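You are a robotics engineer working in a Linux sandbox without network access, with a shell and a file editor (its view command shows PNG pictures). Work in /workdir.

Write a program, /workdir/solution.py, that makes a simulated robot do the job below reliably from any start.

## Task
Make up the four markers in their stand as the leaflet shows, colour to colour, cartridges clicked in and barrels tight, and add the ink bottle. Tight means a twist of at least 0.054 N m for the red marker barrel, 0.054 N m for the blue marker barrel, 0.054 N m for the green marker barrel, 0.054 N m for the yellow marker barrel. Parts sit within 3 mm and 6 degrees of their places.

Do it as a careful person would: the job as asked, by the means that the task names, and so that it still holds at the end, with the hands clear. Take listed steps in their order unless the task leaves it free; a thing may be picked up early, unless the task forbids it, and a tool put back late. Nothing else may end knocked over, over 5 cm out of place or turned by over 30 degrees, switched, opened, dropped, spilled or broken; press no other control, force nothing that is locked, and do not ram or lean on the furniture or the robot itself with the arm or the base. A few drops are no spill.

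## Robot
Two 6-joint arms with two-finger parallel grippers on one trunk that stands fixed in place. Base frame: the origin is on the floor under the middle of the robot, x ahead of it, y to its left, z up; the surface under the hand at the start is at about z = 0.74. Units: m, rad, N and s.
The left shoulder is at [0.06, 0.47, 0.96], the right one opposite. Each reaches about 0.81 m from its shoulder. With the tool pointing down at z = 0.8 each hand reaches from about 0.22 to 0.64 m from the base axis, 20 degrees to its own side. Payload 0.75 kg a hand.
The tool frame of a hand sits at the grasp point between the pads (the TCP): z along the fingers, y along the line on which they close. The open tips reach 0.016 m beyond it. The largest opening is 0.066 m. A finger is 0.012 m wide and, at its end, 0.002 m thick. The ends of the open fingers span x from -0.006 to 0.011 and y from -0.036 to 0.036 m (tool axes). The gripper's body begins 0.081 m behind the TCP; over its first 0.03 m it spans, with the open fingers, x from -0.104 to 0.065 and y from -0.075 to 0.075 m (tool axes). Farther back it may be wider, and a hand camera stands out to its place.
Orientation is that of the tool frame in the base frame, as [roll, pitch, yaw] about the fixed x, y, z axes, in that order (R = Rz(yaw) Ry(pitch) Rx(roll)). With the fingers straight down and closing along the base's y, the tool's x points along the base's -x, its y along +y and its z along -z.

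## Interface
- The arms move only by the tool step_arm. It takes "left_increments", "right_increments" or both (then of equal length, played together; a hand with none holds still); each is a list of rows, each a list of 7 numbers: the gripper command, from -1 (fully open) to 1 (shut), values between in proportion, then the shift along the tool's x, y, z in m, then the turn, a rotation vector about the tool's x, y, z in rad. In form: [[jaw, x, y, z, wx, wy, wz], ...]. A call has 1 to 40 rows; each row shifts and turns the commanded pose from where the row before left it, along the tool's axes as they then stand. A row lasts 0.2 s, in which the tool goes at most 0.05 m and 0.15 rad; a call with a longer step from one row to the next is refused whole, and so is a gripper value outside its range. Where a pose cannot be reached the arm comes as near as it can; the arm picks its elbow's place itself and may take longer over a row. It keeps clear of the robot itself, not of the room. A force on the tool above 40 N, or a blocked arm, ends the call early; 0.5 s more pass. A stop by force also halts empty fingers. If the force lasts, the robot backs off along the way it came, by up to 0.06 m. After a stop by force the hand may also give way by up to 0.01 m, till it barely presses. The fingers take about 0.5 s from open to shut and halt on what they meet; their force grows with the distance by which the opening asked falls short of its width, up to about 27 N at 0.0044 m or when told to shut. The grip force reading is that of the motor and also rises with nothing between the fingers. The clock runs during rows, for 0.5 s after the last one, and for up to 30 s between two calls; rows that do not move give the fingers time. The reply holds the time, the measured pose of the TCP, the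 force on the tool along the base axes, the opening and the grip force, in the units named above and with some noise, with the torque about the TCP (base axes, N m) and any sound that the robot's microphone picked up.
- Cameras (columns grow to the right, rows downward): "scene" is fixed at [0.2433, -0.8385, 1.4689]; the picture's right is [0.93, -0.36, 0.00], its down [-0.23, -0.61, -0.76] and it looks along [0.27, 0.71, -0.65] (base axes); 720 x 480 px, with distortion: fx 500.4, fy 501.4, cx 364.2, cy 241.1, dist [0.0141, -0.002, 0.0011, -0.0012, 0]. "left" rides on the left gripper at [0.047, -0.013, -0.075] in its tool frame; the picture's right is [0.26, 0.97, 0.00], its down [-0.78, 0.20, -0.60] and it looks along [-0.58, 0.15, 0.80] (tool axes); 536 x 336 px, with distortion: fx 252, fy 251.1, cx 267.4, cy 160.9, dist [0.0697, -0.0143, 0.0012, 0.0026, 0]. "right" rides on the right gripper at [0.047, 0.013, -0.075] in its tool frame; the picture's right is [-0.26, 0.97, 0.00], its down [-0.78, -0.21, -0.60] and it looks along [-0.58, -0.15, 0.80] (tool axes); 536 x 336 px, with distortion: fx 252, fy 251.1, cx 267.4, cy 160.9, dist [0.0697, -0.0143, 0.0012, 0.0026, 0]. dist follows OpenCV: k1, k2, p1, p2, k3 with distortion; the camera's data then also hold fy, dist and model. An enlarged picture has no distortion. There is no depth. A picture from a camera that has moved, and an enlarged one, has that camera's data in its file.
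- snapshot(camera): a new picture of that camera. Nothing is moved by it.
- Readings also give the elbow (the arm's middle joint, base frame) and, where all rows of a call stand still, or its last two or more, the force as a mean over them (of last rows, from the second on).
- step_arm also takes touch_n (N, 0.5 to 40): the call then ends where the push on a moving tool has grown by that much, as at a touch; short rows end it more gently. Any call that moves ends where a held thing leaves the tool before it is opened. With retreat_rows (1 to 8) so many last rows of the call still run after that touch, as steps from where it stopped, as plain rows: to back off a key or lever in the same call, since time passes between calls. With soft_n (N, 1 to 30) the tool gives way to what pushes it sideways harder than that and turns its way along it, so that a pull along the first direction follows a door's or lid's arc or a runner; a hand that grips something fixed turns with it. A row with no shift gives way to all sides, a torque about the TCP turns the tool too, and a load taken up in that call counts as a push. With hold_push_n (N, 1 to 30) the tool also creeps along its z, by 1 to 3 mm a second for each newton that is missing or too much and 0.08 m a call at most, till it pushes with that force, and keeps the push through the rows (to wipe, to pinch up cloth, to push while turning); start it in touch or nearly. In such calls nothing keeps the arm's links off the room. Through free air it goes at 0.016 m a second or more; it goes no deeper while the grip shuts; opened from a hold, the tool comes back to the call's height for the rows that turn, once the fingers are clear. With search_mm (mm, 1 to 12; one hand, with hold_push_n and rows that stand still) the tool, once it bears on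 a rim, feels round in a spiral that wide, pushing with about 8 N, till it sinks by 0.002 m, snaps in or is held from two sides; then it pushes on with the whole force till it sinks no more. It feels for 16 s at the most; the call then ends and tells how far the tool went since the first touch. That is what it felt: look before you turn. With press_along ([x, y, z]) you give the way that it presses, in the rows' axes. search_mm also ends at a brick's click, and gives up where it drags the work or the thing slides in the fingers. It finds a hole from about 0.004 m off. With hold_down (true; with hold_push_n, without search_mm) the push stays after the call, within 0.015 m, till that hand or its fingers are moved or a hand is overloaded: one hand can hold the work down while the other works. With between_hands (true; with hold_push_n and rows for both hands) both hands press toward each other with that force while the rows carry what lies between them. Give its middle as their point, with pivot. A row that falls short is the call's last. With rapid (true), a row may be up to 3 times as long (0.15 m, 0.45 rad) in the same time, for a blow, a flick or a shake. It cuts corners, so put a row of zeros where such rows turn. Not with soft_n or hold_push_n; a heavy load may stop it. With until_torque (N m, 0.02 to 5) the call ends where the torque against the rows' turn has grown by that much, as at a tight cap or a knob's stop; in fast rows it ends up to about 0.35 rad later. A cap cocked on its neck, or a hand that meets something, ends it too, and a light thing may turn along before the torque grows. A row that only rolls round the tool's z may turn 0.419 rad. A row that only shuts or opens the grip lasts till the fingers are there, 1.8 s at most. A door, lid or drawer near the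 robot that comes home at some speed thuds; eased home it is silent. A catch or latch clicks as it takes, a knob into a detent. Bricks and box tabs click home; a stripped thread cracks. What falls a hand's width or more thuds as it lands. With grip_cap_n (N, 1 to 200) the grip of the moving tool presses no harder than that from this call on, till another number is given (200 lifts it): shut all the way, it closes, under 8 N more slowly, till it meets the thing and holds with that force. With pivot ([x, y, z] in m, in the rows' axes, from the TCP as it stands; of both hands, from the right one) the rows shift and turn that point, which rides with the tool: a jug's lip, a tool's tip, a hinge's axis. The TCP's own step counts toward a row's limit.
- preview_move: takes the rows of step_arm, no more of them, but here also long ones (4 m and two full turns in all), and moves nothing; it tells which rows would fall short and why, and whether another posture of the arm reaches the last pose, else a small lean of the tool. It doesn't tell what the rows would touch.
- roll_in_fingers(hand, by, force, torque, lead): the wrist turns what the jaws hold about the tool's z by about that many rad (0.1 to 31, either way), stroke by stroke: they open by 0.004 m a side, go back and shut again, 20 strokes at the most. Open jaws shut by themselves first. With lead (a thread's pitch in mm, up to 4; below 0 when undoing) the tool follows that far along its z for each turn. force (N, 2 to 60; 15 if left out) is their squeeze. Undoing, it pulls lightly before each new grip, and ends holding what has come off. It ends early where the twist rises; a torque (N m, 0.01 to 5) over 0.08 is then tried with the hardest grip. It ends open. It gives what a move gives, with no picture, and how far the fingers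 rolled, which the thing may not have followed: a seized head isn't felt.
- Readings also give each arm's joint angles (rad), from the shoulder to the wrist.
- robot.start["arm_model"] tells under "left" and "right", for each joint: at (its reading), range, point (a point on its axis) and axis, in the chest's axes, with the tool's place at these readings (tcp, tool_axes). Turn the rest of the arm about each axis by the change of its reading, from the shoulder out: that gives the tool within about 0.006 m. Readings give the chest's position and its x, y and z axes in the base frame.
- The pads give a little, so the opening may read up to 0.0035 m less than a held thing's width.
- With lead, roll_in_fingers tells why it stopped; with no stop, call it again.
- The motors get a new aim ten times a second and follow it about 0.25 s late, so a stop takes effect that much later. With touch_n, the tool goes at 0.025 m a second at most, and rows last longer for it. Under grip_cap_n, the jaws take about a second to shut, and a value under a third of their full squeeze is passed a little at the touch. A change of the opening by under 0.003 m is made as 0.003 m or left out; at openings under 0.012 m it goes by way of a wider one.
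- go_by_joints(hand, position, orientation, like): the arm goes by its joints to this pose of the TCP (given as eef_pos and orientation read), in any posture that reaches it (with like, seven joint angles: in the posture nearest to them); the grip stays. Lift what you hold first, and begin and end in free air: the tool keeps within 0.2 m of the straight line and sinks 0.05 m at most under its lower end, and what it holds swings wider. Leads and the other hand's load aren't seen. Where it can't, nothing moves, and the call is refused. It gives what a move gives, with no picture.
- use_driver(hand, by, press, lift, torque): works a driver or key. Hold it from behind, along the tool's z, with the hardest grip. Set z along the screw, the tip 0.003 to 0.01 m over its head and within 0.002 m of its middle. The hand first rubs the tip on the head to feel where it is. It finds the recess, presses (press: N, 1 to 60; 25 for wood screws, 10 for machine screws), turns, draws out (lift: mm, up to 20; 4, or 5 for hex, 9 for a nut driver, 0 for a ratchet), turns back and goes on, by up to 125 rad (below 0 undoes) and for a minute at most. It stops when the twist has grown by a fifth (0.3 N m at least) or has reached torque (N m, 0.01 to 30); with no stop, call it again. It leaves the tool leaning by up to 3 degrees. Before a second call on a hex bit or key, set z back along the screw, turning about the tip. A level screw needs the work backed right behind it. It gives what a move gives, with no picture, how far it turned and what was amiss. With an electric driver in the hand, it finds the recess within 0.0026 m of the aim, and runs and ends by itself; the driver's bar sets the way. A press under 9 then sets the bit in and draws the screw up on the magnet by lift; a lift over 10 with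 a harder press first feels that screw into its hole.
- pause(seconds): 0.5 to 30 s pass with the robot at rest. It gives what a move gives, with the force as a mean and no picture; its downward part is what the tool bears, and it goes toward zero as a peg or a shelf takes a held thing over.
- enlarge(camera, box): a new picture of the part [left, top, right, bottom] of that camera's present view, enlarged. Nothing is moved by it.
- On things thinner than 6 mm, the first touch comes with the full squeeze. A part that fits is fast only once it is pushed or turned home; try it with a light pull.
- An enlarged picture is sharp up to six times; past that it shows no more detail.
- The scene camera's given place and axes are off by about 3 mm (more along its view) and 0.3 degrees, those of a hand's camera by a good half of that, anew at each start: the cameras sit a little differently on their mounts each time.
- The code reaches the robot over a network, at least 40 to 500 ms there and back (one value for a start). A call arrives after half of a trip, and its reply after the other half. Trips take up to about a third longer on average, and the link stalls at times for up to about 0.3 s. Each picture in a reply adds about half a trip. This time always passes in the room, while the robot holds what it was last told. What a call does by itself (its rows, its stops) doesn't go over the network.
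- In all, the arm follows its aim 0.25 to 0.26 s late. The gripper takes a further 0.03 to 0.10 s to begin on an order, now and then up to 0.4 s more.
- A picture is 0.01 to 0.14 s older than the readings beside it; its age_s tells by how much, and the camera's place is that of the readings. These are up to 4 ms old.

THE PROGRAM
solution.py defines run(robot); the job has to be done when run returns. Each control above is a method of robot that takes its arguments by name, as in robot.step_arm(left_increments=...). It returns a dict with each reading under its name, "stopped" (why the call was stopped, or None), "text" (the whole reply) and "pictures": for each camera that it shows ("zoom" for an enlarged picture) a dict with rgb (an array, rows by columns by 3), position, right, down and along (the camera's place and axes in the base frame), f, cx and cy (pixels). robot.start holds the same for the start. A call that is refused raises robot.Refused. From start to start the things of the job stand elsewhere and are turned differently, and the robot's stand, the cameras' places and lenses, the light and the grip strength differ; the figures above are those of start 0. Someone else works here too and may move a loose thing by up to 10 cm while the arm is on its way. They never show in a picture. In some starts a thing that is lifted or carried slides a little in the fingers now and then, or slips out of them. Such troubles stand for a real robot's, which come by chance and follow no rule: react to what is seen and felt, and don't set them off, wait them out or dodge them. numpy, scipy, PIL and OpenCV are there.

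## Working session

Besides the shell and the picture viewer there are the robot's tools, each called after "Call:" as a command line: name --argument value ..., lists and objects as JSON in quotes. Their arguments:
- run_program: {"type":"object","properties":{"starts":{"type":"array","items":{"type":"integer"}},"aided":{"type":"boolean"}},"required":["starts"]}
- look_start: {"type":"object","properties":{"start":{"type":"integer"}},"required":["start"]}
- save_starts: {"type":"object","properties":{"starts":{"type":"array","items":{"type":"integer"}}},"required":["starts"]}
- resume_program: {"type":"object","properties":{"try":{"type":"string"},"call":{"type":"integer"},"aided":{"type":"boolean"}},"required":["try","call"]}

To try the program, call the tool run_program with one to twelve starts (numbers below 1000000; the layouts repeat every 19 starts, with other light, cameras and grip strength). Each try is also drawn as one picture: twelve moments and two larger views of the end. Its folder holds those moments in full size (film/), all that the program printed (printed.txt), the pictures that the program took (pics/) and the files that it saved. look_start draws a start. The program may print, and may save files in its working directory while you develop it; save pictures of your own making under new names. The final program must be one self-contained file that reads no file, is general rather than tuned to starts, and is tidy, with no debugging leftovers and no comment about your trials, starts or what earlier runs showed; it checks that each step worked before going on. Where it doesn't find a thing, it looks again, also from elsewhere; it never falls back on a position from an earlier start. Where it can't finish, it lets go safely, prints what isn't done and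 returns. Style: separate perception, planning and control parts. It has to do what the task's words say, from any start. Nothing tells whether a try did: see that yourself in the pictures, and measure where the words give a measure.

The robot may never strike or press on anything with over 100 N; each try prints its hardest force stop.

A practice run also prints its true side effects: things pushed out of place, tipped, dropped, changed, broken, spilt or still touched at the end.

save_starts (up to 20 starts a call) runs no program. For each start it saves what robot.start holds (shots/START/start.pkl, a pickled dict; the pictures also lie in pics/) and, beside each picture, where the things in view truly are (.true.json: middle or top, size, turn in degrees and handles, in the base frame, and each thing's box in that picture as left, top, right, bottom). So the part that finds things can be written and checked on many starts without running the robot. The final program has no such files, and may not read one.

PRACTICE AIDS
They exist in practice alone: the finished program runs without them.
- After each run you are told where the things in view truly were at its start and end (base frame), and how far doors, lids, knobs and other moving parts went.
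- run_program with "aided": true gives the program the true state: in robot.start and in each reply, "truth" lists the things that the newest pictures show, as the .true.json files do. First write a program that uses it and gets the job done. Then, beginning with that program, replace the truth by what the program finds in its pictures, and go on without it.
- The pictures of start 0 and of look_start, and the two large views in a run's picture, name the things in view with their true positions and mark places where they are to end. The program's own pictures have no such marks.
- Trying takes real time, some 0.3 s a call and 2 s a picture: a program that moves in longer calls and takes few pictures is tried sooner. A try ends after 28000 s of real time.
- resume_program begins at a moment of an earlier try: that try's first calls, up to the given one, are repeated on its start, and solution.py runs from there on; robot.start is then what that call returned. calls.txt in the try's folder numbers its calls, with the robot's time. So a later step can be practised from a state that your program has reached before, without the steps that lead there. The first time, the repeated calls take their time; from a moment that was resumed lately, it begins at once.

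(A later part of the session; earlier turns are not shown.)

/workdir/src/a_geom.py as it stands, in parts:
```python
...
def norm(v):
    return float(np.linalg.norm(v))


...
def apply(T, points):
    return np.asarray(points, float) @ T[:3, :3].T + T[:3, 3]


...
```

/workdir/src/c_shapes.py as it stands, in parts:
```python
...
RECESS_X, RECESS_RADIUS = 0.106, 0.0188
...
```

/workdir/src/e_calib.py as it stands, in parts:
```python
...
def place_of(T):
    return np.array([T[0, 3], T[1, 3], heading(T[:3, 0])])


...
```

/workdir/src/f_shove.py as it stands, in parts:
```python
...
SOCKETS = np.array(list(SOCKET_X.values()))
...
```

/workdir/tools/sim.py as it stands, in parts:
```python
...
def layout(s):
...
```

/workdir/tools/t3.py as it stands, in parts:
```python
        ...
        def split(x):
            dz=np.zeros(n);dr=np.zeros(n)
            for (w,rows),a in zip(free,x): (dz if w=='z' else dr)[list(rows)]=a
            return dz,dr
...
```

```bash
cd /workdir && cat src/f_plan.py | tail -n +301; cat src/f_shove.py
```

```text
def placements(kin, scene, part, grasp, target, turns, lift, ignore=()):
    """The ways (merit, tool pose) to put a held part at a target, turned about its axis by any of the given angles."""
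    points = hand_points(2 * part.shape.radius + 0.009)
    for turn in turns:
        tool = turned(target, turn) @ inv(grasp)
        value = merit(kin, scene, [tool, backed(tool, 0.03), raised(tool, lift)], points, [part, *ignore])
        if value is not None:
            yield value, tool


def in_sight(view, points):
    """Share of some points that a picture shows clear of its borders and of the fingers."""
    pixels = view.pixels(points)
    ahead = apply(inv(view.frame), points)[:, 2] > 0.02
    return float(np.mean(ahead & view.inside(pixels, 8) & (view.sample(pixels, view.hidden) < 0.5)))


def facing(mount, target, azimuth, elevation, distance, spin=0.0, row=-0.22):
    """The tool pose whose camera looks down at a target, which then shows a little above the picture's middle."""
    ray = mount[:3, :3] @ unit([0.0, row, 1.0])
    sight = flat(azimuth) * math.cos(elevation) - EZ * math.sin(elevation)
    R = pointing(azimuth, 0.0, spin)
    R = turn_between(R @ ray, sight) @ R
    return pose(R, target - distance * sight - R @ mount[:3, 3])


def viewpoints(kin, mount, scene, target, distances, points, elevations=(0.8, 1.1, 1.4)):
    """Joint angles from which the hand's camera has a target in view, with the hand well clear of everything."""
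    found = []
    for distance, elevation, azimuth, spin in itertools.product(
            distances, elevations, np.arange(12) * math.pi / 6, np.arange(4) * math.pi / 2):
        tool = facing(mount, target, azimuth, elevation, distance, spin)
        q = kin.inverse(tool, 0.15) if tool[2, 2] < -0.6 else None
        if q is not None and abs(q[3]) < 1.8 and abs(q[5]) < 2.6:
            cloud = apply(tool, points)
            if cloud[:, 2].min() > 0.85 and scene.clearance(cloud) > 0.025:
                found.append(q)
    return found


def effort(a, b):
    return norm((a - b) * [2.0, 2.0, 2.0, 1.0, 1.0, 0.7])


def varied_tour(options, start, count):
    """Some of the given joint angles, as unlike each other as may be, in a handy order."""
    chosen, tour = [min(options, key=lambda q: effort(q, start))], [start]
    while len(chosen) < count:
        chosen.append(max(options, key=lambda q: min(effort(q, other) for other in chosen)))
    while chosen:
        tour.append(chosen.pop(int(np.argmin([effort(q, tour[-1]) for q in chosen]))))
    return tour[1:]


# Per kind of part: the height at which to pinch it, the leans of the fingers to it (degrees, the best first) when
# it stands and when it lies, and how far to lift it.
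GRIPS = {NIB: (0.038, (30, 20, 40, 50, 10, 0), (48, 52, 44, 56, 60, 64), 0.04),
         CARTRIDGE: (0.053, (15, 20, 10, 25, 30, 0, 36, 42), (50, 54, 46, 58, 62), 0.035),
         BARREL: (0.070, (0, 10, 20, 30, 40), (50, 54, 46, 58, 62), 0.045),
         BOTTLE: (0.055, (0, 10, 20, 30, 40), (50, 54, 46, 58, 62), 0.04)}
OFFER_LEANS = (110, 120, 100, 130, 90)   # of fingers that take a lying part to hand it on, away from its top
OFFER_HEIGHT = {NIB: 0.023, CARTRIDGE: 0.030, BARREL: 0.038, BOTTLE: 0.022}
MEETING_HEIGHT, MEETING_SLACK = 0.90, 0.012
HOVER = 0.006   # of a part's foot over what it goes into


def entry_height(shape):
    """How far over its seat a part is when its foot is level with the top of what it goes into."""
    below = {CARTRIDGE: NIB, BARREL: CARTRIDGE}.get(shape)
    return (SEAT_HEIGHT[below] + below.length if below else 0.0) - SEAT_HEIGHT[shape]


def best_seating(kin, scene, part, grasp):
    """The best way (merit, tool pose) to bring a part in a given grasp to its seat, or None."""
    turns = np.arange(6) * math.pi / 3 if part.shape is NIB else np.arange(24) * math.pi / 12
    short = 0.005 if part.shape is NIB else 0.0
    options = placements(kin, scene, part, grasp, raised(scene.seat(part), short), turns,
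                         entry_height(part.shape) + HOVER + 0.008 - short)
    return best_of((value, raised(tool, -short)) for value, tool in options)


def best_transfer(kin, scene, part, quick=False):
    """The best pick from which a part can go straight to its seat, or None."""
    height, standing, lying_down, _ = GRIPS[part.shape]
    leans, options = standing if part.upright else lying_down, []
    for rank, lean in enumerate(leans[:3] if quick else leans):
        pick = best_pick(picks(kin, scene, part, lean, height, 0.06 * rank))
        seating = pick and best_seating(kin, scene, part, inv(pick.tool) @ part.T)
        if seating:
            pick.merit += seating[0] - 2
            options.append(pick)
    return best_pick(options)


def free_spots(scene, part, near):
    """Places on the boards and on the table next to them with room for a part, the nearest to a point first."""
    spots = []
    for board in scene.boards.values():
        for x, y in itertools.product(np.arange(-0.12, 0.13, 0.03), np.arange(-0.21, 0.22, 0.03)):
            spot = apply(board, [x, y, 0.0])
            around = spot + ring(8) * (part.shape.length / 2 + 0.008)
            floors = scene.floor(around)
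            spot[2] = around[:, 2] = floors.max() + 0.01
            if np.ptp(floors) == 0 and floors[0] < STAND_TOP and around[:, 0].min() > scene.front + 0.01:
                if scene.clearance(np.vstack([around, spot]), [part, "floor"]) > 0.008:
                    spots.append(spot - EZ * 0.01)
    return sorted(spots, key=lambda spot: norm(spot - near))


def best_restaging(kin, scene, part, onward):
    """A pick that moves a part to where `onward()` finds a good way to take it, or None."""
    height, standing, _, lift = GRIPS[part.shape]
    if part.upright:
        options = [pick for rank, lean in enumerate(standing) for pick in picks(kin, scene, part, lean, height, 0.06 * rank)]
    else:
        options = lengthwise_picks(kin, scene, part, 0.7)
        for skew in (0.0, 0.35, -0.35, 0.7, -0.7):
            for lean, share in itertools.product((90, 75, 105, 60, 120, 45, 135), (0.6, 0.75, 0.45, 0.87, 0.96)):
                cost = 0.004 * abs(lean - 90) + abs(share - 0.6)
                options += picks(kin, scene, part, lean, share * part.shape.length, cost, skew)
            if options:
                break
    pick = best_pick(options)
    if pick is None:
        return None
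    was, ways = part.T, []
    ground = pose(p=[*part.middle[:2], apply(was, part.shape.hull())[:, 2].min()])
    for rank, spot in enumerate(free_spots(scene, part, part.middle)[::2]):
        for turn in np.arange(-3, 5) * math.pi / 4:
            move = pose(rot(EZ * turn), spot) @ inv(ground)
            tool = move @ pick.tool
            down = merit(kin, scene, [tool, raised(tool, lift)], hand_points(pick.opening), [part, "floor"])
            if down is not None:
                part.T = move @ was
                following = onward()
                part.T = was
                if following:
                    ways.append((down + following.merit - 0.03 * rank - 0.03 * abs(turn), move @ was))
        if len(ways) > 8:
            break
    if not ways:
        return None
    pick.leave = best_of(ways)[1]
    return pick


def meetings(shape, given):
    """The grasps (merit, grasp) in which a second hand can take a part by its top from a hand that holds it."""
    width = 2 * shape.radius
    other = cKDTree(apply(inv(given), hand_points(width + 0.004, FINE_FINGER)))
    points, found = np.vstack([hand_points(width), hand_points(width + MEETING_SLACK)]), []
    needed = np.where(points[:, 2] > -0.012, 0.0025, 0.012)
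    turns = np.arange(6) * math.pi / 3 + math.pi / 6 if shape is NIB else np.arange(12) * math.pi / 6
    for lean, turn in itertools.product((0, 15, 30), turns):
        grasp = turned(grasp_pose(math.radians(lean), GRIPS[shape][0]), turn)
        room = min(np.min(other.query(apply(inv(grasp), points - EZ * back), distance_upper_bound=0.04)[0] / needed)
                   for back in (0.0, 0.015, 0.04))
        if room > 1:
            found.append((0.5 * min(room, 2.5) - 0.02 * abs(lean - 15), grasp))
    return sorted(found, key=lambda way: -way[0])


def best_handover(giver, taker, scene, part, given):
    """The best way (merit, giver's tool pose, taker's grasp) to pass a held part on in the air, or None."""
    ways, side = [], np.sign(taker.shoulder[1])
    for value, grasp in meetings(part.shape, given):
        seating = best_seating(taker, scene, part, grasp)
        if seating is None:
            continue
        for x, azimuth, tilt, spin in itertools.product((0.37, 0.43), -side * np.radians([60, 90, 120]),
                                                        (0.4, 0.7, 1.0), np.arange(12) * math.pi / 6):
            taking = pose(pointing(azimuth, tilt, spin), [x, 0.0, MEETING_HEIGHT])
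            giving = taking @ grasp @ inv(given)
            joints = [giver.inverse(giving, 0.15), taker.inverse(taking, 0.15)]
            if all(q is not None for q in joints) and giver.inverse(backed(giving, 0.08), 0.1) is not None:
                if taker.inverse(backed(taking, 0.08), 0.1) is not None:
                    ease = sum(min(kin.leeway(q), 0.4) - 0.1 * abs(q[3]) for kin, q in zip((giver, taker), joints))
                    ways.append((value + seating[0] + ease, giving, grasp))
        if len(ways) > 40:
            break
    for way in sorted(ways, key=lambda way: -way[0]):
        if all(scene.clearance(apply(T, hand_points(0.03))) > 0.02 for T in (way[1], way[1] @ given @ inv(way[2]))):
            return way
    return None


def best_offer(giver, taker, scene, part, quick=False):
    """The best pick of a lying part from which the other hand can take it over and seat it, or None."""
    options = [pick for rank, lean in enumerate(OFFER_LEANS[:1] if quick else OFFER_LEANS) for sign in (1, -1)
               for pick in picks(giver, scene, part, sign * lean, OFFER_HEIGHT[part.shape], 0.08 * rank)]
    for pick in sorted(options, key=lambda pick: -pick.merit)[:4]:
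        if quick or best_handover(giver, taker, scene, part, inv(pick.tool) @ part.T):
            return pick
    return None


def best_fetch(arms, scene, part, quick=False):
    """The best pick by one of the arms (left, right) from which a part gets to its seat, or None."""
    options = []
    for giver, taker in (arms, arms[::-1]):
        ways = [(best_transfer(giver, scene, part, quick), giver, 0.0 if part.upright else 1.5)]
        if not part.upright:
            ways.append((best_offer(giver, taker, scene, part, quick), taker, 0.0))
        for pick, seater, cost in ways:
            if pick:
                pick.merit -= cost + 0.5 * (seater is arms[0])
                options.append(pick)
    return best_pick(options)


def best_move(arms, scene, parts):
    """Which of some loose parts to take next and how: on to its seat if any can be, else to a better place."""
    options = [(part, best_fetch(arms, scene, part)) for part in parts]
    if not any(pick for _, pick in options):
        options = [(part, best_restaging(kin, scene, part, lambda: best_fetch(arms, scene, part, True)))
                   for part in parts for kin in arms]
    return max(((part, pick) for part, pick in options if pick), default=(None, None),
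               key=lambda option: option[1].merit - option[0].setbacks)


def best_laying(kin, scene, part, grasp):
    """The pose in which to leave a held part at a free spot so that it has the least way to fall, or None."""
    points, ways = hand_points(2 * part.shape.radius + 0.012), []
    hull = apply(grasp, part.shape.hull())
    for spot in free_spots(scene, part, kin.shoulder + 0.45 * EX)[:12]:
        for tilt, spin in itertools.product((0.0, 0.45, 0.9), np.arange(4) * math.pi / 2):
            R = pointing(heading(spot - kin.shoulder), tilt, spin)
            middle, under = R @ hull.mean(0), min((hull @ R[2]).min(), (points @ R[2]).min() - 0.004)
            tool = pose(R, spot - [middle[0], middle[1], under])
            value = merit(kin, scene, [tool, raised(tool, 0.04)], points, [part])
            if value is not None:
                ways.append((value - 100 * (middle[2] - under), tool @ grasp))
    return best_of(ways)[1] if ways else None


# ======================================================================
# Planning: sliding the stand. Points on the table are complex numbers; a place is a middle and a heading.
# ======================================================================

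STAND_GYRATION = 0.124   # the lever at which the stand turns as readily as it slides
FINGERTIP = np.array([0.003, 0.0, TIP_Z])
STROKE_STEP, STROKE_STEPS = 0.0125, 14
HOLE_LEAN = 0.36   # fingers that lean more ride up out of a hole
SOCKETS = np.array(list(SOCKET_X.values()))


def planar(points):
    points = np.asarray(points)
    return points[..., 0] + 1j * points[..., 1]


def spatial(point, height=0.0):
    return np.array([point.real, point.imag, height])


def on_stand(middles, headings, points):
    return np.asarray(middles)[..., None] + np.exp(1j * np.asarray(headings))[..., None] * points


def outside(points, half):
    return np.maximum(np.abs(points.real) - half[0], np.abs(points.imag) - half[1])


def corners(half):
    return np.array([a * half[0] + 1j * b * half[1] for a in (-1, 1) for b in (-1, 1)])


def crowding(scene, middles, headings):
    """How far the stand at each of many places intrudes on the other things, or strays from the safe part of the table."""
    own = on_stand(middles, headings, corners(STAND_HALF))
    terms = [own.real.max(-1) - scene.back, scene.front + 0.06 - middles.real, BODY_FRONT + 0.02 - own.real.min(-1)]
    for board in scene.boards.values():
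        middle, turn = planar(board[:3, 3]), planar(board[:3, 0])
        terms.append(0.004 - outside((own - middle) / turn, BOARD_HALF).min(-1))
        local = (middle + turn * corners(BOARD_HALF) - middles[..., None]) * np.exp(-1j * headings)[..., None]
        terms.append(0.004 - outside(local, STAND_HALF).min(-1))
    for part in scene.things():
        if not part.in_stand and not scene.on_board(part.middle):
            local = (planar(part.middle) - middles) * np.exp(-1j * headings)
            terms.append(part.shape.length / 2 + 0.01 - outside(local, STAND_HALF))
    return np.maximum(np.max(terms, 0), 0.0)


def within_reach(scene, reaches):
    """A measure of how far places are from having all sockets over the table and within each (arm, distance) given."""
    def shortfall(middles, headings):
        sockets = on_stand(middles, headings, SOCKETS)
        terms = [np.abs(sockets - planar(kin.shoulder)).max(-1) - reach for kin, reach in reaches]
        return np.max(terms + [max(scene.front, BODY_FRONT + 0.09) - sockets.real.min(-1)], 0)
    return shortfall


def near_to(stand):
    """A measure of how far places are from being about a given one."""
    def shortfall(middles, headings):
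        turn = wrap(headings - heading(stand[:3, 0]))
        return np.maximum(np.abs(middles - planar(stand[:3, 3])) - 0.03, 0.1 * (np.abs(turn) - 0.27))
    return shortfall


def contacts(scene):
    """The ways to slide the stand: a point of it, a direction, a wall's inward normal (0 in a hole) and a cost."""
    holes = {"bottle": (RECESS_X, 0.0), "red": (SOCKET_X["red"], 0.5)}
    ways = [(x, np.exp(1j * angle), 0, cost) for name, (x, cost) in holes.items() if name not in scene.filled()
            for angle in np.arange(24) * math.pi / 12]
    walls = [(x - normal * STAND_HALF[1], normal) for normal in (1j, -1j) for x in np.linspace(-0.11, 0.11, 7)]
    walls += [(1j * y - normal * STAND_HALF[0], normal) for normal in (1, -1) for y in (-0.02, 0.0, 0.02)]
    ways += [(point, normal * np.exp(1j * angle), normal, 0.2) for point, normal in walls for angle in (-0.35, 0.0, 0.35)]
    return [np.array(column) for column in zip(*ways)]


def slide(scene, arms, middles, headings):
    """Places and costs after every step of every straight stroke from each of some places (step, place, stroke)."""
    points, directions, normals, costs = contacts(scene)
    way = on_stand(0j, headings, directions)
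    tip = on_stand(middles, headings, points)
    middles, headings = middles[:, None], headings[:, None]
    allowed, worst, trail = crowding(scene, middles, headings), np.zeros(way.shape), []
    awkward = np.zeros((len(arms), *way.shape))
    for step in range(STROKE_STEPS):
        across = 1j * points * np.exp(1j * headings)
        force = way - across * (across.conj() * way).real / (STAND_GYRATION ** 2 + np.abs(points) ** 2)
        slipping = (force * (normals * np.exp(1j * headings)).conj()).real < 0.88 * np.abs(force * normals)
        middles = middles + STROKE_STEP * force
        headings = headings + STROKE_STEP * (across.conj() * force).real / STAND_GYRATION ** 2
        worst = np.maximum(worst, 100 * (crowding(scene, middles, headings) - allowed) + 99 * slipping)
        for k, kin in enumerate(arms):
            for at in (tip + way * STROKE_STEP * (step + 1), tip - way * 0.02 * np.abs(normals)):
                out = at - planar(kin.shoulder)
                lean = np.maximum(np.abs(out) - 0.575, 0) / 0.2
                overhang = lean * np.maximum(-(way.conj() * out).real / np.abs(out), 0)
                beyond = (lean > np.where(normals, 0.75, HOLE_LEAN)) | (overhang > 0.45) | (at.real < BODY_FRONT + 0.025)
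                awkward[k] = np.maximum(awkward[k], overhang + 0.5 * lean + 99 * beyond)
        trail.append((middles, headings, 1 + costs + 0.03 * step + worst + awkward.min(0)))
    return [np.array(column) for column in zip(*trail)]


class Stroke:
    """A straight run of the shut fingers, in a hole of the stand or against its side."""

    def __init__(self, scene, contact, steps, middle, heading_after):
        point, direction, normal, _ = (column[contact] for column in contacts(scene))
        self.way = scene.stand[:3, :3] @ spatial(direction)
        self.in_hole, self.stand = normal == 0, stand_pose([middle.real, middle.imag, heading_after])
        play, depth = (-0.005, 0.02) if not self.in_hole else (0.012, 0.010) if point == RECESS_X else (0.0, 0.006)
        at = apply(scene.stand, spatial(point, -depth))
        self.start = at if self.in_hole else at - 0.022 * (scene.stand[:3, :3] @ spatial(normal))
        self.stations = [at + self.way * play, at + self.way * (play + steps * STROKE_STEP)]
        self.kin = self.R = None

    def tools(self, R):
        return [pose(R, point) @ pose(p=-FINGERTIP) for point in (self.start, *self.stations)]

    def choose_hand(self, scene, arms):
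        """Find the arm and the orientation that suit the stroke best. Returns whether there are any."""
        points, before, options = hand_points(0.0), scene.stand, []
        for kin, lean, veer, spin in itertools.product(arms, np.radians([0, 10, 20, 30, 40]), (0.0, -0.8, 0.8, -1.6, 1.6),
                                                       np.arange(8) * math.pi / 4):
            R = pointing(heading(self.start - kin.shoulder) + veer, lean, spin)
            tools = self.tools(R)
            joints = [kin.inverse(T, 0.05) for T in (raised(tools[0], 0.06), tools[0], tools[2], raised(tools[2], 0.06))]
            overhang = -R[:, 2] @ self.way + 0.1 * (1 - R[:, 0] @ self.way)
            holds = overhang < 0.55 and not (self.in_hole and lean > HOLE_LEAN)
            if holds and all(q is not None for q in joints) and np.ptp(joints, axis=0).max() < 0.9:
                ease = min(0.2, *(kin.leeway(q) for q in joints))
                options.append((3 * ease - 2 * max(overhang, 0) - 0.3 * lean - 0.1 * abs(joints[1][5]), kin, R))
        for _, kin, R in sorted(options, key=lambda option: -option[0])[:60]:
            gaps = []
            for stand, T in zip((before, before, self.stand), self.tools(R)):
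                scene.put_stand(stand)
                gaps += [scene.clearance(apply(T, points), ["stand", "floor"]),
                         scene.clearance(apply(T, points[points[:, 2] < -0.03]))]
            scene.put_stand(before)
            if min(gaps) > 0.008:
                self.kin, self.R = kin, R
                return True
        return False


def next_stroke(scene, arms, shortfall):
    """The first stroke of the cheapest run of strokes that does away with a shortfall, or None."""
    middles, headings = planar(scene.stand[None, :3, 3]), np.array([heading(scene.stand[:3, 0])])
    idle, spent, firsts = 100 * (shortfall(middles, headings)[0] + 0.015), np.zeros(1), None
    for depth in range(4):
        middles, headings, costs = slide(scene, arms, middles, headings)
        spent = (costs + spent[:, None]).ravel()
        if depth == 0:
            openings, best = (middles[:, 0], headings[:, 0]), np.full(spent.shape, math.inf)
        firsts = np.arange(len(spent)) if depth == 0 else np.broadcast_to(firsts[:, None], costs.shape).ravel()
        middles, headings = middles.ravel(), headings.ravel()
        total = spent + 100 * np.maximum(shortfall(middles, headings) + 0.015, 0) + 100 * crowding(scene, middles, headings)
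        np.minimum.at(best, firsts, total)
        order = np.argsort(total)[:6000]
        cells = np.round(np.column_stack([middles.real, middles.imag, 0.12 * headings])[order] / 0.02)
        beam = order[np.sort(np.unique(cells, axis=0, return_index=True)[1])[:60]]
        middles, headings, spent, firsts = middles[beam], headings[beam], spent[beam], firsts[beam]
    for first in np.argsort(best)[:25]:
        step, contact = np.unravel_index(first, openings[0].shape)
        stroke = Stroke(scene, contact, step + 1, openings[0][step, contact], openings[1][step, contact])
        if best[first] < idle + 4 and stroke.choose_hand(scene, arms):
            return stroke
    return None
```

```bash
cd /workdir && cat tools/l.sh; grep -nE "TROUBLE|done|pick|stroke|!|\?" runs/039_start9/log.txt | cut -c1-200
```

```text
#!/bin/bash
# l.sh run from to : log lines with call numbers in a range
f=$(ls -d /workdir/runs/$1* | head -1)/log.txt
grep -v "it has an f\| said \|since the first touch\|SAVED" $f | awk -v a=${2:-0} -v b=${3:-99999} '{n=($1=="TROUBLE"||$1=="!"||$1=="?")?$2:$1; if(n>=a&&n<=b) print}' | sed 's/  */ /g; s/, /,/g' | cut -c1-${W:-170}
1:61 stroke R recess [-0.036  0.009  0.   ] lean 20 to [ 0.4296 -0.0652 -0.5437]
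7:87 pick yellow nib unit L merit 2.2 tilt 20 open 35  192.4
45:174 done yellow nib unit ([0.2, -0.4, -0.5], -1.0, 0) 306.6 cpu 7
48:178 pick green nib unit L merit 2.16 tilt 20 open 35  317.3
77:243 done green nib unit ([0.5, -0.8, -0.5], -1.0, 0) 397.7 cpu 12
80:247 pick red nib unit L merit 2.1 tilt 30 open 35  409.7
123:332 done red nib unit ([0.2, 0.0, -0.5], -1.0, 0) 520.7 cpu 16
126:336 pick blue nib unit L merit 2.1 tilt 10 open 35  531.8
151:388 done blue nib unit ([-0.2, 0.4, -0.5], -1.0, 0) 597.5 cpu 20
154:392 pick red ink cartridge L merit 2.14 tilt 15 open 25  611.0
176:   ! 448 heard snap
178:451 done red ink cartridge ([-0.3, 0.9, -0.0], -27.0, 0) 686.3 cpu 25
181:455 pick blue ink cartridge L merit 2.14 tilt 15 open 25  697.1
216:   ! 531 heard snap
218:534 done blue ink cartridge ([0.4, -0.4, -0.0], 2.0, 0) 795.4 cpu 29
221:538 pick green ink cartridge L merit 1.9 tilt 30 open 25  805.6
255:   ! 611 heard snap
257:614 done green ink cartridge ([0.0, 0.0, -0.0], -19.0, 0) 900.5 cpu 32
260:618 pick yellow ink cartridge L merit 1.5 tilt 36 open 25  910.2
283:   ! 667 heard snap
285:670 done yellow ink cartridge ([0.2, -0.4, -0.0], -5.0, 0) 982.7 cpu 35
```

```bash
cd /workdir && grep -E " (align|lower|press|take|shut|seat|push|above)" runs/039_start9/log.txt | cut -c1-110 | sed -e 's/lag.*//' | awk '{printf "%s;", $0} END{print ""}' | sed -e 's/  */ /g' | cut -c1-9000
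```

```text
 95 lower l [0.5, 0.0, 2.2] ; 96 lower l [-0.1, 0.7, 0.4] ; 96 take l [-0.2, 0.6, 0.4] ; 97 shut l [-0.2, 0.9, 0.3] ; 127 align r [-0.5, 1.0, 1.8] ; 129 align r [0.1, -0.3, -1.3] ; 129 align r [0.1, -0.3, 2.7] ; 130 lower r [-0.3, -0.8, 20.4] ; 131 lower r [0.5, 0.4, 17.6] ; 132 lower r [0.5, 0.7, 14.8] ; 133 press r [1.0, 1.2, 11.4] ; 140 align r [0.5, 1.0, -4.3] ; 141 lower r [0.1, 1.0, 14.6] ; 142 lower r [1.3, 1.5, 14.7] ; 143 press r [1.1, 1.3, 11.8] ; 150 align r [0.8, -0.2, -6.5] ; 151 lower r [1.0, -0.1, 14.5] ; 152 press r [0.7, -0.4, 11.6] ; 159 align r [-0.1, -0.8, -7.3] ; 163 align r [0.5, 0.7, -5.6] ; 164 lower r [2.0, 0.4, 15.3] ; 165 press r [1.5, -0.7, 8.3] ; 166 press r [1.2, -0.6, 4.6] ; 167 press r [1.5, -0.4, 2.7] ; 168 press r [1.5, -0.6, 1.8] ; 174 seat v38 ([0.2, 0.0, 0.0, 0.1, 0.4, -0.3], 0.95, 82) ([0.2, -0.4, -0.5], -1.0, 0); 185 lower l [-0.7, -0.2, 0.6] ; 185 take l [-0.7, -0.1, 0.6] ; 186 shut l [0.1, -0.5, 0.8] ; 215 align r [-0.7, -0.3, -5.4] ; 220 align r [0.2, -2.8, -5.7] ; 221 align r [-0.1, -0.2, -2.4] ; 222 lower r [-0.0, 0.9, 16.9] ; 223 lower r [-0.0, 0.9, 14.6] ; 224 press r [0.0, 0.8, 11.5] ; 231 align r [0.5, -0.6, -4.2] ; 232 lower r [0.4, -0.3, 15.1] ; 233 lower r [0.6, -0.1, 14.7] ; 234 press r [-0.9, -1.4, 7.5] ; 235 press r [-0.7, -1.5, 4.7] ; 236 press r [-0.7, -1.4, 2.6] ; 237 press r [-0.5, -1.3, 1.8] ; 243 seat v49 ([0.0, 0.5, -0.1, -0.2, -0.0, -0.8], 0.93, 88) ([0.5, -0.8, -0.5], -1.0, 0); 255 lower l [0.2, 0.2, -0.2] ; 255 take l [0.1, 0.2, -0.2] ; 256 shut l [0.7, -0.4, -0.0] ; 284 align r [0.4, 0.2, -0.9] ; 286 align r [0.3, -0.3, -1.9] ; 286 align r [0.3, -0.3, 2.1] ; 287 lower r [1.8, 0.4, 21.3] ; 288 lower r [-0.9, 1.0, 18.2] ; 289 lower r [-0.3, -0.5, 14.9] ; 290 press r [-0.3, -0.6, 11.8] ; 297 align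 r [0.3, -0.4, -2.0] ; 299 align r [0.1, 0.0, 2.1] ; 300 lower r [-0.5, 0.2, 19.5] ; 301 lower r [0.7, 0.0, 17.1] ; 302 lower r [1.2, 1.3, 14.8] ; 303 press r [1.1, 1.1, 11.6] ; 310 align r [0.1, -0.2, -5.4] ; 310 align r [0.1, -0.2, -1.4] ; 311 lower r [0.4, 0.2, 17.6] ; 312 lower r [0.8, 0.8, 15.8] ; 313 press r [-0.0, 0.4, 11.5] ; 319 align r [0.2, 0.3, -1.2] ; 319 align r [0.2, 0.3, 2.8] ; 320 lower r [-0.1, -0.3, 21.0] ; 321 lower r [-0.1, -0.3, 18.4] ; 322 lower r [0.9, 0.4, 14.5] ; 323 lower r [1.2, 0.7, 10.3] ; 324 lower r [1.7, 0.6, 8.0] ; 325 press r [1.3, 0.1, -0.2] ; 326 press r [1.5, 0.2, -0.2] ; 332 seat v60 ([0.1, 0.3, -0.7, 0.0, 0.0, -1.2], 0.93, 85) ([0.2, 0.0, -0.5], -1.0, 0); 341 lower l [-2.3, 0.6, -1.6] ; 341 take l [-2.3, 0.5, -1.6] ; 342 shut l [-2.1, 0.5, -1.7] ; 374 align r [-0.3, 0.4, 2.8] ; 375 align r [-0.2, -0.1, 0.4] ; 376 align r [-0.1, -0.3, -0.2] ; 377 lower r [-0.6, -0.8, 16.1] ; 378 lower r [0.3, -0.8, 12.7] ; 379 lower r [0.6, -1.0, 9.8] ; 380 lower r [0.7, -0.9, 7.1] ; 381 lower r [0.9, -0.8, 3.2] ; 382 press r [0.8, -1.1, -0.1] ; 388 seat v71 ([0.2, -0.1, 0.6, 0.1, 0.7, -0.9], 0.92, 66) ([-0.2, 0.4, -0.5], -1.0, 0); 402 take l [0.1, -0.3, 2.6] ; 403 shut l [0.2, -0.3, 2.8] ; 415 align l [-0.5, 0.7, -7.1] ; 416 lower l [-0.1, 0.5, 9.8] ; 417 press l [0.7, 2.6, 6.6] ; 424 align l [0.1, 0.4, -5.2] ; 425 lower l [-0.2, -0.7, 11.8] ; 426 press l [-0.2, 5.6, -0.3] ; 427 press l [1.3, 7.5, -1.2] ; 433 seat v78 ([0.4, -0.8, 0.7, -0.5, -0.3, 0.0], 0.73, 63) ([0.2, 0.0, 1.0], -26.0, 0); 443 above r [-0.5, -0.6, -2.9] ; 445 push 6 r [-0.8, -0.1, -3.3] ; 446 push 10 r [-0.9, -0.3, -3.3] ; 447 push 14 r [-1.5, -0.9, -3.5] ; 448 push 18 r [-1.6, -2.5, -4.7] ; 464 take l [-0.3, -0.2, 0.4] ; 465 shut l [-0.1, -0.3, 0.9] ; 477 align l [-0.5, 0.5, 0.3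] ; 478 align l [-0.3, 0.2, 1.0] ; 479 lower l [1.8, -2.6, 20.0] ; 480 press l [-0.6, 4.8, 5.8] ; 481 press l [-0.7, 5.3, 5.6] ; 487 align l [-0.5, -0.1, 0.5] ; 487 align l [-0.5, -0.1, 0.5] ; 488 lower l [0.9, -1.8, 19.2] ; 489 press l [-0.9, 5.2, 5.6] ; 490 press l [-0.7, 6.0, 5.8] ; 495 align l [-0.0, -0.4, 0.9] ; 495 align l [-0.0, -0.4, 0.9] ; 496 lower l [-0.3, -0.2, 16.2] ; 497 lower l [0.8, -1.2, 15.6] ; 498 press l [-0.3, 3.8, 5.4] ; 499 press l [-0.4, 4.2, 5.3] ; 506 align l [1.3, -2.1, 0.5] ; 510 align l [-0.6, 0.1, -1.9] ; 511 lower l [1.8, 1.1, 14.5] ; 512 lower l [3.0, -0.4, 12.7] ; 513 press l [0.7, 3.6, -2.1] ; 514 press l [0.6, 4.2, -2.4] ; 520 seat v86 ([0.4, 0.2, -1.6, 0.6, 0.5, 0.0], 0.97, 83) ([0.4, -0.4, 1.0], 3.0, 0); 528 above r [0.0, -0.5, -2.8] ; 530 push 6 r [-1.0, -0.2, -3.4] ; 531 push 10 r [-1.5, -0.3, -4.5] ; 547 take l [-1.2, 0.1, 2.8] ; 548 shut l [-1.0, 0.0, 3.3] ; 557 align l [-0.2, -0.3, -0.4] ; 557 align l [-0.2, -0.3, -0.4] ; 558 lower l [-0.5, -0.4, 15.7] ; 559 lower l [-0.5, -0.1, 11.2] ; 560 lower l [-0.4, -0.0, 10.0] ; 561 press l [-0.8, 2.5, 7.2] ; 568 align l [1.3, -0.9, 3.2] ; 572 align l [-0.5, 1.3, -4.7] ; 573 lower l [-0.6, 1.5, 12.2] ; 574 lower l [-0.1, 0.9, 10.1] ; 575 press l [0.1, 2.9, 7.1] ; 579 align l [-0.1, 0.1, -0.9] ; 579 align l [-0.1, 0.1, -0.9] ; 580 lower l [1.7, -0.7, 16.9] ; 581 press l [-0.8, 4.6, 6.7] ; 582 press l [-0.8, 5.3, 6.9] ; 589 align l [-0.4, -0.2, -6.7] ; 590 lower l [-0.2, -0.7, 9.2] ; 591 lower l [0.4, -1.3, 4.8] ; 592 lower l [1.4, -2.1, 3.0] ; 593 press l [0.8, 0.4, -0.8] ; 599 seat v94 ([0.8, -0.2, 0.8, -0.4, -1.1, 0.0], 0.98, 84) ([0.0, 0.0, 1.0], -22.0, 0); 608 above r [2.9, 0.4, 6.0] ; 610 push 6 r [0.8, 1.7, 4.9] ; 611 push 10 r [0.1, 1.9, 3.7] ; 626 take l [0.1, -0.5, -0.8] ; 627 shut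 l [-0.9, -0.1, -0.7] ; 637 align l [0.2, 0.2, -0.3] ; 637 align l [0.2, 0.2, -0.3] ; 638 lower l [0.5, -0.8, 18.4] ; 639 press l [-3.3, 2.5, 7.3] ; 640 press l [-3.8, 3.0, 7.2] ; 647 align l [0.7, -0.2, -7.0] ; 648 lower l [1.4, -1.0, 11.1] ; 649 press l [-3.1, 2.2, -0.4] ; 650 press l [-4.1, 3.6, -0.5] ; 656 seat v102 ([0.5, -0.5, 1.5, -0.8, -0.7, 0.0], 0.97, 61) ([0.2, -0.4, 1.0], -5.0, 0); 663 above r [-0.3, 0.5, -3.0] ; 665 push 6 r [-0.2, 0.1, -3.8] ; 666 push 10 r [-0.3, 0.0, -3.7] ; 667 push 14 r [-1.2, -0.0, -4.7] ;
```

```bash
cd /workdir && cat tools/t15.py tools/sim.py && sed -n 1,75p src/c_shapes.py
```

```text
exec(open('/workdir/tools/sim.py').read().split("if __name__")[0]);exec(open('/workdir/tools/top.py').read())
rng=np.random.default_rng(int(os.environ.get('SEED',0)));ims=[]
def go(sc,arms,f,log,tr):
    for i in range(8):
        m,h=planar(sc.stand[:3,3]),heading(sc.stand[:3,0])
        if f(m,h)<=0: return
        s=next_stroke(sc,arms,f)
        if s is None: log.append(f'STUCK {f(m,h)*1000:.0f}');return
        n=norm(s.stations[1]-s.stations[0]);p=apply(inv(sc.stand),s.stations[0])
        log.append(f"{'L' if s.kin is arms[0] else 'R'}{('rec' if p[0]>0 else 'red') if s.in_hole else 'side'}{n*1000:.0f}/{math.degrees(angle_between(s.R[:,2],-EZ)):.0f}")
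        sc.put_stand(stand_pose(place_of(s.stand)+rng.normal(0,1,3)*[.003+.05*n,.003+.05*n,.02+.6*n]));tr.append(sc.stand)
    log.append('MANY')
for s in map(int,sys.argv[1:] or range(19)):
    L,R,sc=layout(s);home=sc.stand;log=[];t0=time.time();tr=[]
    go(sc,(L,R),within_reach(sc,[(R,.58),(L,.725)]),log,tr);work=sc.stand;log.append('||');n=len(tr)
    for p in sc.parts.values(): p.T=sc.seat(p);p.in_stand=True
    go(sc,(L,R),near_to(home),log,tr)
    print(s,*log,round(time.time()-t0,1))
    end=sc.stand;sc.put_stand(work)
    ims.append(top(sc,.15,.75,-.45,.3,400,text=str(s),stands=[(home,(0,0,0)),(end,(255,0,0))]))
mont(ims,'v/a.png',5,1)
exec(open('/workdir/tools/dev.py').read())
import time
def layout(s):
    t=truth(s);st=pickle.load(open(f'/workdir/shots/{s}/start.pkl','rb'))
    K={h:Kinematics(st['arm_model'][h],np.array([0,0,.96])) for h in('left','right')}
    sc=Scene();sc.unseen=0;S=t['marker stand'];sc.stand=stand_pose([*S['centre'][:2],np.radians(S['yaw'])])
    b=t['parts board L'];B=sc.boards[1]=pose(rot(EZ*np.radians(b['yaw']+90)),[*b['centre'][:2],BOARD_TOP])
    if 'parts board R' in t: b=t['parts board R'];sc.boards[-1]=pose(rot(EZ*np.radians(b['yaw']+90)),[*b['centre'][:2],BOARD_TOP])
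    else:
        c=np.mean([t[f'{c} marker barrel']['centre'] for c in COLOURS if f'{c} marker barrel' in t],0);sc.boards[-1]=pose(p=[c[0]+.06,c[1]-.017,BOARD_TOP])
    sc.add_collars([B@shift(x,y) for x,y in[(-.111,-.083),(-.041,-.084),(-.111,.067),(-.04,.067),(.055,-.089),(.055,-.031),(.055,.027),(.055,.085)]])
    for p in sc.parts.values():
        if p.name in t: sc.rest(p,true_pose(t[p.name],p.shape))
    sc.back=B[0,3]+.16+.075;sc.front=round((B[0,3]-.215)/.05,0)*.05-.01
    return K['left'],K['right'],sc
if __name__=='__main__':
  for s in range(19):
    L,R,sc=layout(s);sc.stand=stand_pose([max(.38,sc.front+.08),-.08,.9]);log=[];t0=time.time()
    for i in range(10):
        P=[p for p in sc.things() if p.shape is NIB and not p.in_stand]
        if not P: break
        w=best_of((w[0],p) for p in P for w in [best_transfer(L,sc,p)] if w)
        if w: p=w[1];p.T=sc.seat(p);p.in_stand=True;log.append(f'{p.colour} {w[0]:.1f}');continue
        w=best_of((w[0],p,w) for p in P for w in [best_restaging(L,sc,p)] if w)
        if not w: log.append('STUCK');break
        sc.rest(w[1],w[2][3]);log.append(f're-{w[1].colour} op{w[2][2]*1000:.0f}')
    print(s,log,round(time.time()-t0,1))

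# ======================================================================
# Perception: the shapes of the things
# ======================================================================

STAND_HALF = (0.138, 0.045)
STAND_HEIGHT = 0.040
SOCKET_X = dict(zip(COLOURS, (-0.104, -0.052, 0.0, 0.052)))
SOCKET_APOTHEM = 0.0086
RECESS_X, RECESS_RADIUS = 0.106, 0.0188
LABEL_Y, LABEL_HALF = -0.029, (0.016, 0.008)


def stand_outline(eye, filled=()):
    """The stand, origin in the middle of its top, x from the red socket to the bottle's recess."""
    outline = Outline()
    for colour, x in SOCKET_X.items():
        centre = np.array([x, LABEL_Y, 0.0002])
        for sign in (-1, 1):
            middle = centre + sign * EY * LABEL_HALF[1]
            outline.add_line(middle - EX * 0.013, middle + EX * 0.013, -sign * EY, colour, 0.002, tag=f"label y{sign}")
            middle = centre + sign * EX * LABEL_HALF[0]
            outline.add_line(middle - EY * 0.005, middle + EY * 0.005, -sign * EX, colour, 0.001, tag=f"label x{sign}")
        if colour not in filled:
            for k in range(6):
                out = flat(math.pi / 6 + k * math.pi / 3)
                middle, half = np.array([x, 0, -0.0004]) + out * SOCKET_APOTHEM, np.cross(EZ, out) * 0.0035
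                outline.add_line(middle - half, middle + half, -out, "shade", 0.002, 0.3, tag=f"socket{k}")
    if "bottle" not in filled:
        out = ring(30)
        outline.add([RECESS_X, 0, -0.0004] + out * RECESS_RADIUS, np.cross(EZ, out), -out, "shade", 0.3, tag="recess")
    for axis, other, half, length in ((EX, EY, *STAND_HALF), (EY, EX, *STAND_HALF[::-1])):
        for sign in (-1, 1):
            out, run = sign * axis, other * (length - 0.006)
            if eye @ out < half:
                middle = out * (half - 0.0005) - EZ * 0.0003
                outline.add_line(middle - run, middle + run, -out, "wood", 0.004, tag=f"rim{out[:2]}")
            elif eye @ out > half + 0.15 * eye[2]:
                middle = out * half - EZ * 0.0345
                outline.add_line(middle - run, middle + run, EZ, "wood", 0.006, 0.3, tag=f"foot{out[:2]}")
    return outline


class Turned:
    """A part that is round or six-sided about its z axis, which points up once it is in place.

    Each row of the profile (in mm, from the bottom's middle round to the top's) holds the height, the radius, the
    number of sides (0 if round) and the material from there to the next row; "own" is the part's colour.
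    """

    def __init__(self, kind, profile, bore=0.0):
        self.kind, self.bore = kind, bore
        self.z, self.r = (np.array([row[k] for row in profile]) / 1000 for k in (0, 1))
        self.sides, self.materials = ([row[k] for row in profile] for k in (2, 3))
        self.length, self.radius = self.z.max(), self.r.max()
        self.normals = unit(np.column_stack([np.diff(self.z), -np.diff(self.r)]))
        outer = self.r / np.where(self.sides, math.cos(math.pi / 6), 1)
        self.cylinders = np.array([[self.z[k], self.z[k + 1], max(outer[k:k + 2])]
                                   for k in range(len(profile) - 1) if self.z[k + 1] - self.z[k] > 0.0005])

    def contains(self, points):
        z = points[..., 2]
        row = np.clip(np.searchsorted(self.z, z) - 1, 0, len(self.z) - 1)
        angle = np.arctan2(points[..., 1], points[..., 0])
        out = np.hypot(points[..., 0], points[..., 1])
        out = out * np.where(np.array(self.sides)[row], np.cos(angle % (math.pi / 3) - math.pi / 6), 1)
        return (z > 0) & (z < self.length) & (out < np.interp(z, self.z, self.r) - 0.0002)

    def hull(self, margin=0.0):
        """Points all round the part."""
        return np.vstack([ring(8) * (radius + margin) + EZ * z for low, high, radius in self.cylinders
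                          for z in np.linspace(low - margin, high + margin, int((high - low) / 0.008) + 2)])

    def outline(self, eye, colour=None, span=(-1.0, 1.0), outline=None):
        """The visible silhouette and colour boundaries between two heights."""
```

View /workdir/runs/039_start9/film.png

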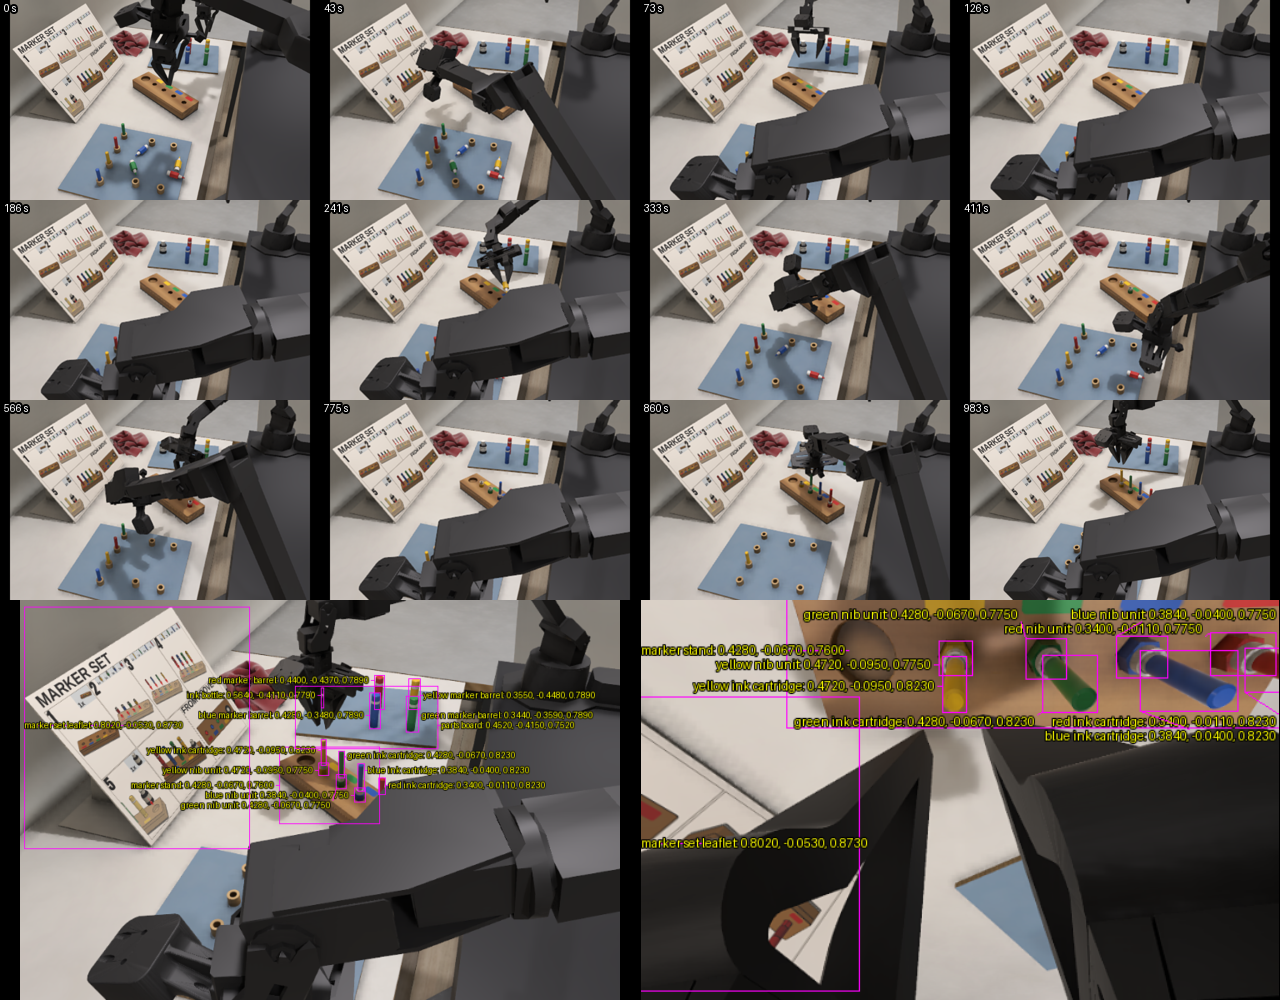

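```bash
cd /workdir && cat > tools/t18.py <<'E'
exec(open('/workdir/tools/sim.py').read().split("if __name__")[0])
for s in range(19):
    L,R,sc=layout(s);S=sc.stand
    rec=apply(S,[RECESS_X,0,0]);so=[apply(S,[x,0,0]) for x in SOCKETS]
    print(s,place_of(S)[:2].round(3),round(math.degrees(place_of(S)[2])),'front',round(sc.front,2),'recess R %.2f L %.2f'%(norm((rec-R.shoulder)[:2]),norm((rec-L.shoulder)[:2])),'sockets R',[round(norm((p-R.shoulder)[:2]),2) for p in so],'L',[round(norm((p-L.shoulder)[:2]),2) for p in so])
E
python3 tools/t18.py; timeout 550 python3 tools/t15.py
```

```text
0 [ 0.543 -0.091] -55 front 0.29 recess R 0.62 L 0.85 sockets R [0.63, 0.62, 0.61, 0.61] L [0.64, 0.69, 0.74, 0.79]
1 [0.489 0.055] 7 front 0.29 recess R 0.76 L 0.67 sockets R [0.61, 0.64, 0.68, 0.72] L [0.54, 0.57, 0.6, 0.63]
2 [0.412 0.002] -51 front 0.19 recess R 0.57 L 0.69 sockets R [0.62, 0.6, 0.59, 0.58] L [0.48, 0.53, 0.59, 0.64]
3 [ 0.475 -0.081] 23 front 0.24 recess R 0.67 L 0.72 sockets R [0.47, 0.52, 0.57, 0.62] L [0.67, 0.68, 0.69, 0.7]
4 [ 0.481 -0.139] 172 front 0.24 recess R 0.47 L 0.67 sockets R [0.61, 0.57, 0.54, 0.5] L [0.81, 0.78, 0.74, 0.71]
5 [ 0.538 -0.026] -157 front 0.29 recess R 0.55 L 0.66 sockets R [0.75, 0.7, 0.65, 0.6] L [0.73, 0.71, 0.69, 0.67]
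6 [ 0.514 -0.006] 45 front 0.29 recess R 0.76 L 0.66 sockets R [0.55, 0.6, 0.65, 0.7] L [0.67, 0.66, 0.66, 0.66]
7 [ 0.471 -0.164] 93 front 0.29 recess R 0.58 L 0.67 sockets R [0.46, 0.49, 0.51, 0.54] L [0.85, 0.8, 0.76, 0.71]
8 [ 0.477 -0.058] -62 front 0.24 recess R 0.57 L 0.78 sockets R [0.62, 0.6, 0.59, 0.57] L [0.57, 0.62, 0.67, 0.72]
9 [ 0.456 -0.075] -28 front 0.24 recess R 0.60 L 0.77 sockets R [0.54, 0.55, 0.56, 0.58] L [0.58, 0.63, 0.67, 0.72]
10 [ 0.405 -0.015] 66 front 0.24 recess R 0.67 L 0.55 sockets R [0.47, 0.52, 0.57, 0.62] L [0.65, 0.62, 0.6, 0.57]
11 [ 0.55  -0.042] -110 front 0.24 recess R 0.56 L 0.76 sockets R [0.74, 0.7, 0.65, 0.61] L [0.67, 0.69, 0.71, 0.73]
12 [ 0.587 -0.179] 99 front 0.24 recess R 0.65 L 0.75 sockets R [0.57, 0.59, 0.6, 0.62] L [0.93, 0.88, 0.84, 0.79]
13 [ 0.517 -0.082] -33 front 0.29 recess R 0.64 L 0.82 sockets R [0.58, 0.59, 0.6, 0.62] L [0.62, 0.67, 0.72, 0.77]
14 [0.453 0.041] -16 front 0.19 recess R 0.69 L 0.67 sockets R [0.61, 0.63, 0.64, 0.67] L [0.5, 0.54, 0.58, 0.63]
15 [ 0.557 -0.127] -95 front 0.24 recess R 0.54 L 0.86 sockets R [0.67, 0.64, 0.6, 0.57] L [0.71, 0.74, 0.78, 0.81]
16 [ 0.519 -0.049] 80 front 0.24 recess R 0.71 L 0.63 sockets R [0.54, 0.58, 0.62, 0.66] L [0.76, 0.73, 0.69, 0.66]
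17 [0.506 0.02 ] 2 front 0.29 recess R 0.74 L 0.71 sockets R [0.59, 0.63, 0.66, 0.7] L [0.57, 0.6, 0.63, 0.67]
18 [ 0.514 -0.019] 73 front 0.19 recess R 0.74 L 0.62 sockets R [0.55, 0.59, 0.64, 0.69] L [0.73, 0.69, 0.67, 0.64]
0 Rred138/20 || Lside88/20 Rside50/20 1.0
1 Lside162/30 || Rside162/30 0.7
2 Lside62/10 || Rside38/20 1.4
3 Rred62/0 || Rside50/40 0.9
4 Rrec138/10 || Rside25/40 Lside38/30 STUCK 85 32.7
5 Rrec88/0 Rrec112/10 || Rside63/20 Rside100/30 Lside50/30 7.4
6 Rred150/0 Rrec50/20 || Rside38/30 Lside12/20 Rside138/40 21.8
7 Rrec162/10 Rred88/10 || STUCK 135 15.5
8 Lred88/10 || Lside25/20 Rside88/20 1.9
9 || 0.0
10 Lrec62/10 || Rside62/40 0.8
11 Rrec150/10 Rrec63/0 Lside100/30 || STUCK 184 15.1
12 Rred150/10 Rside125/10 || Rside162/30 Rside112/30 5.7
13 Rred100/10 || Rside38/40 STUCK 54 21.5
14 Lside100/20 || Rside87/30 0.8
15 Rside175/30 Rrec38/0 || STUCK 163 16.4
16 Rred175/0 || Rside100/40 Rside100/30 2.4
17 Lred88/10 Lside88/20 || Rside62/30 Rside38/30 STUCK 41 29.7
18 Lrec162/20 Lrec50/0 || Rside75/20 Lside125/20 7.5
```

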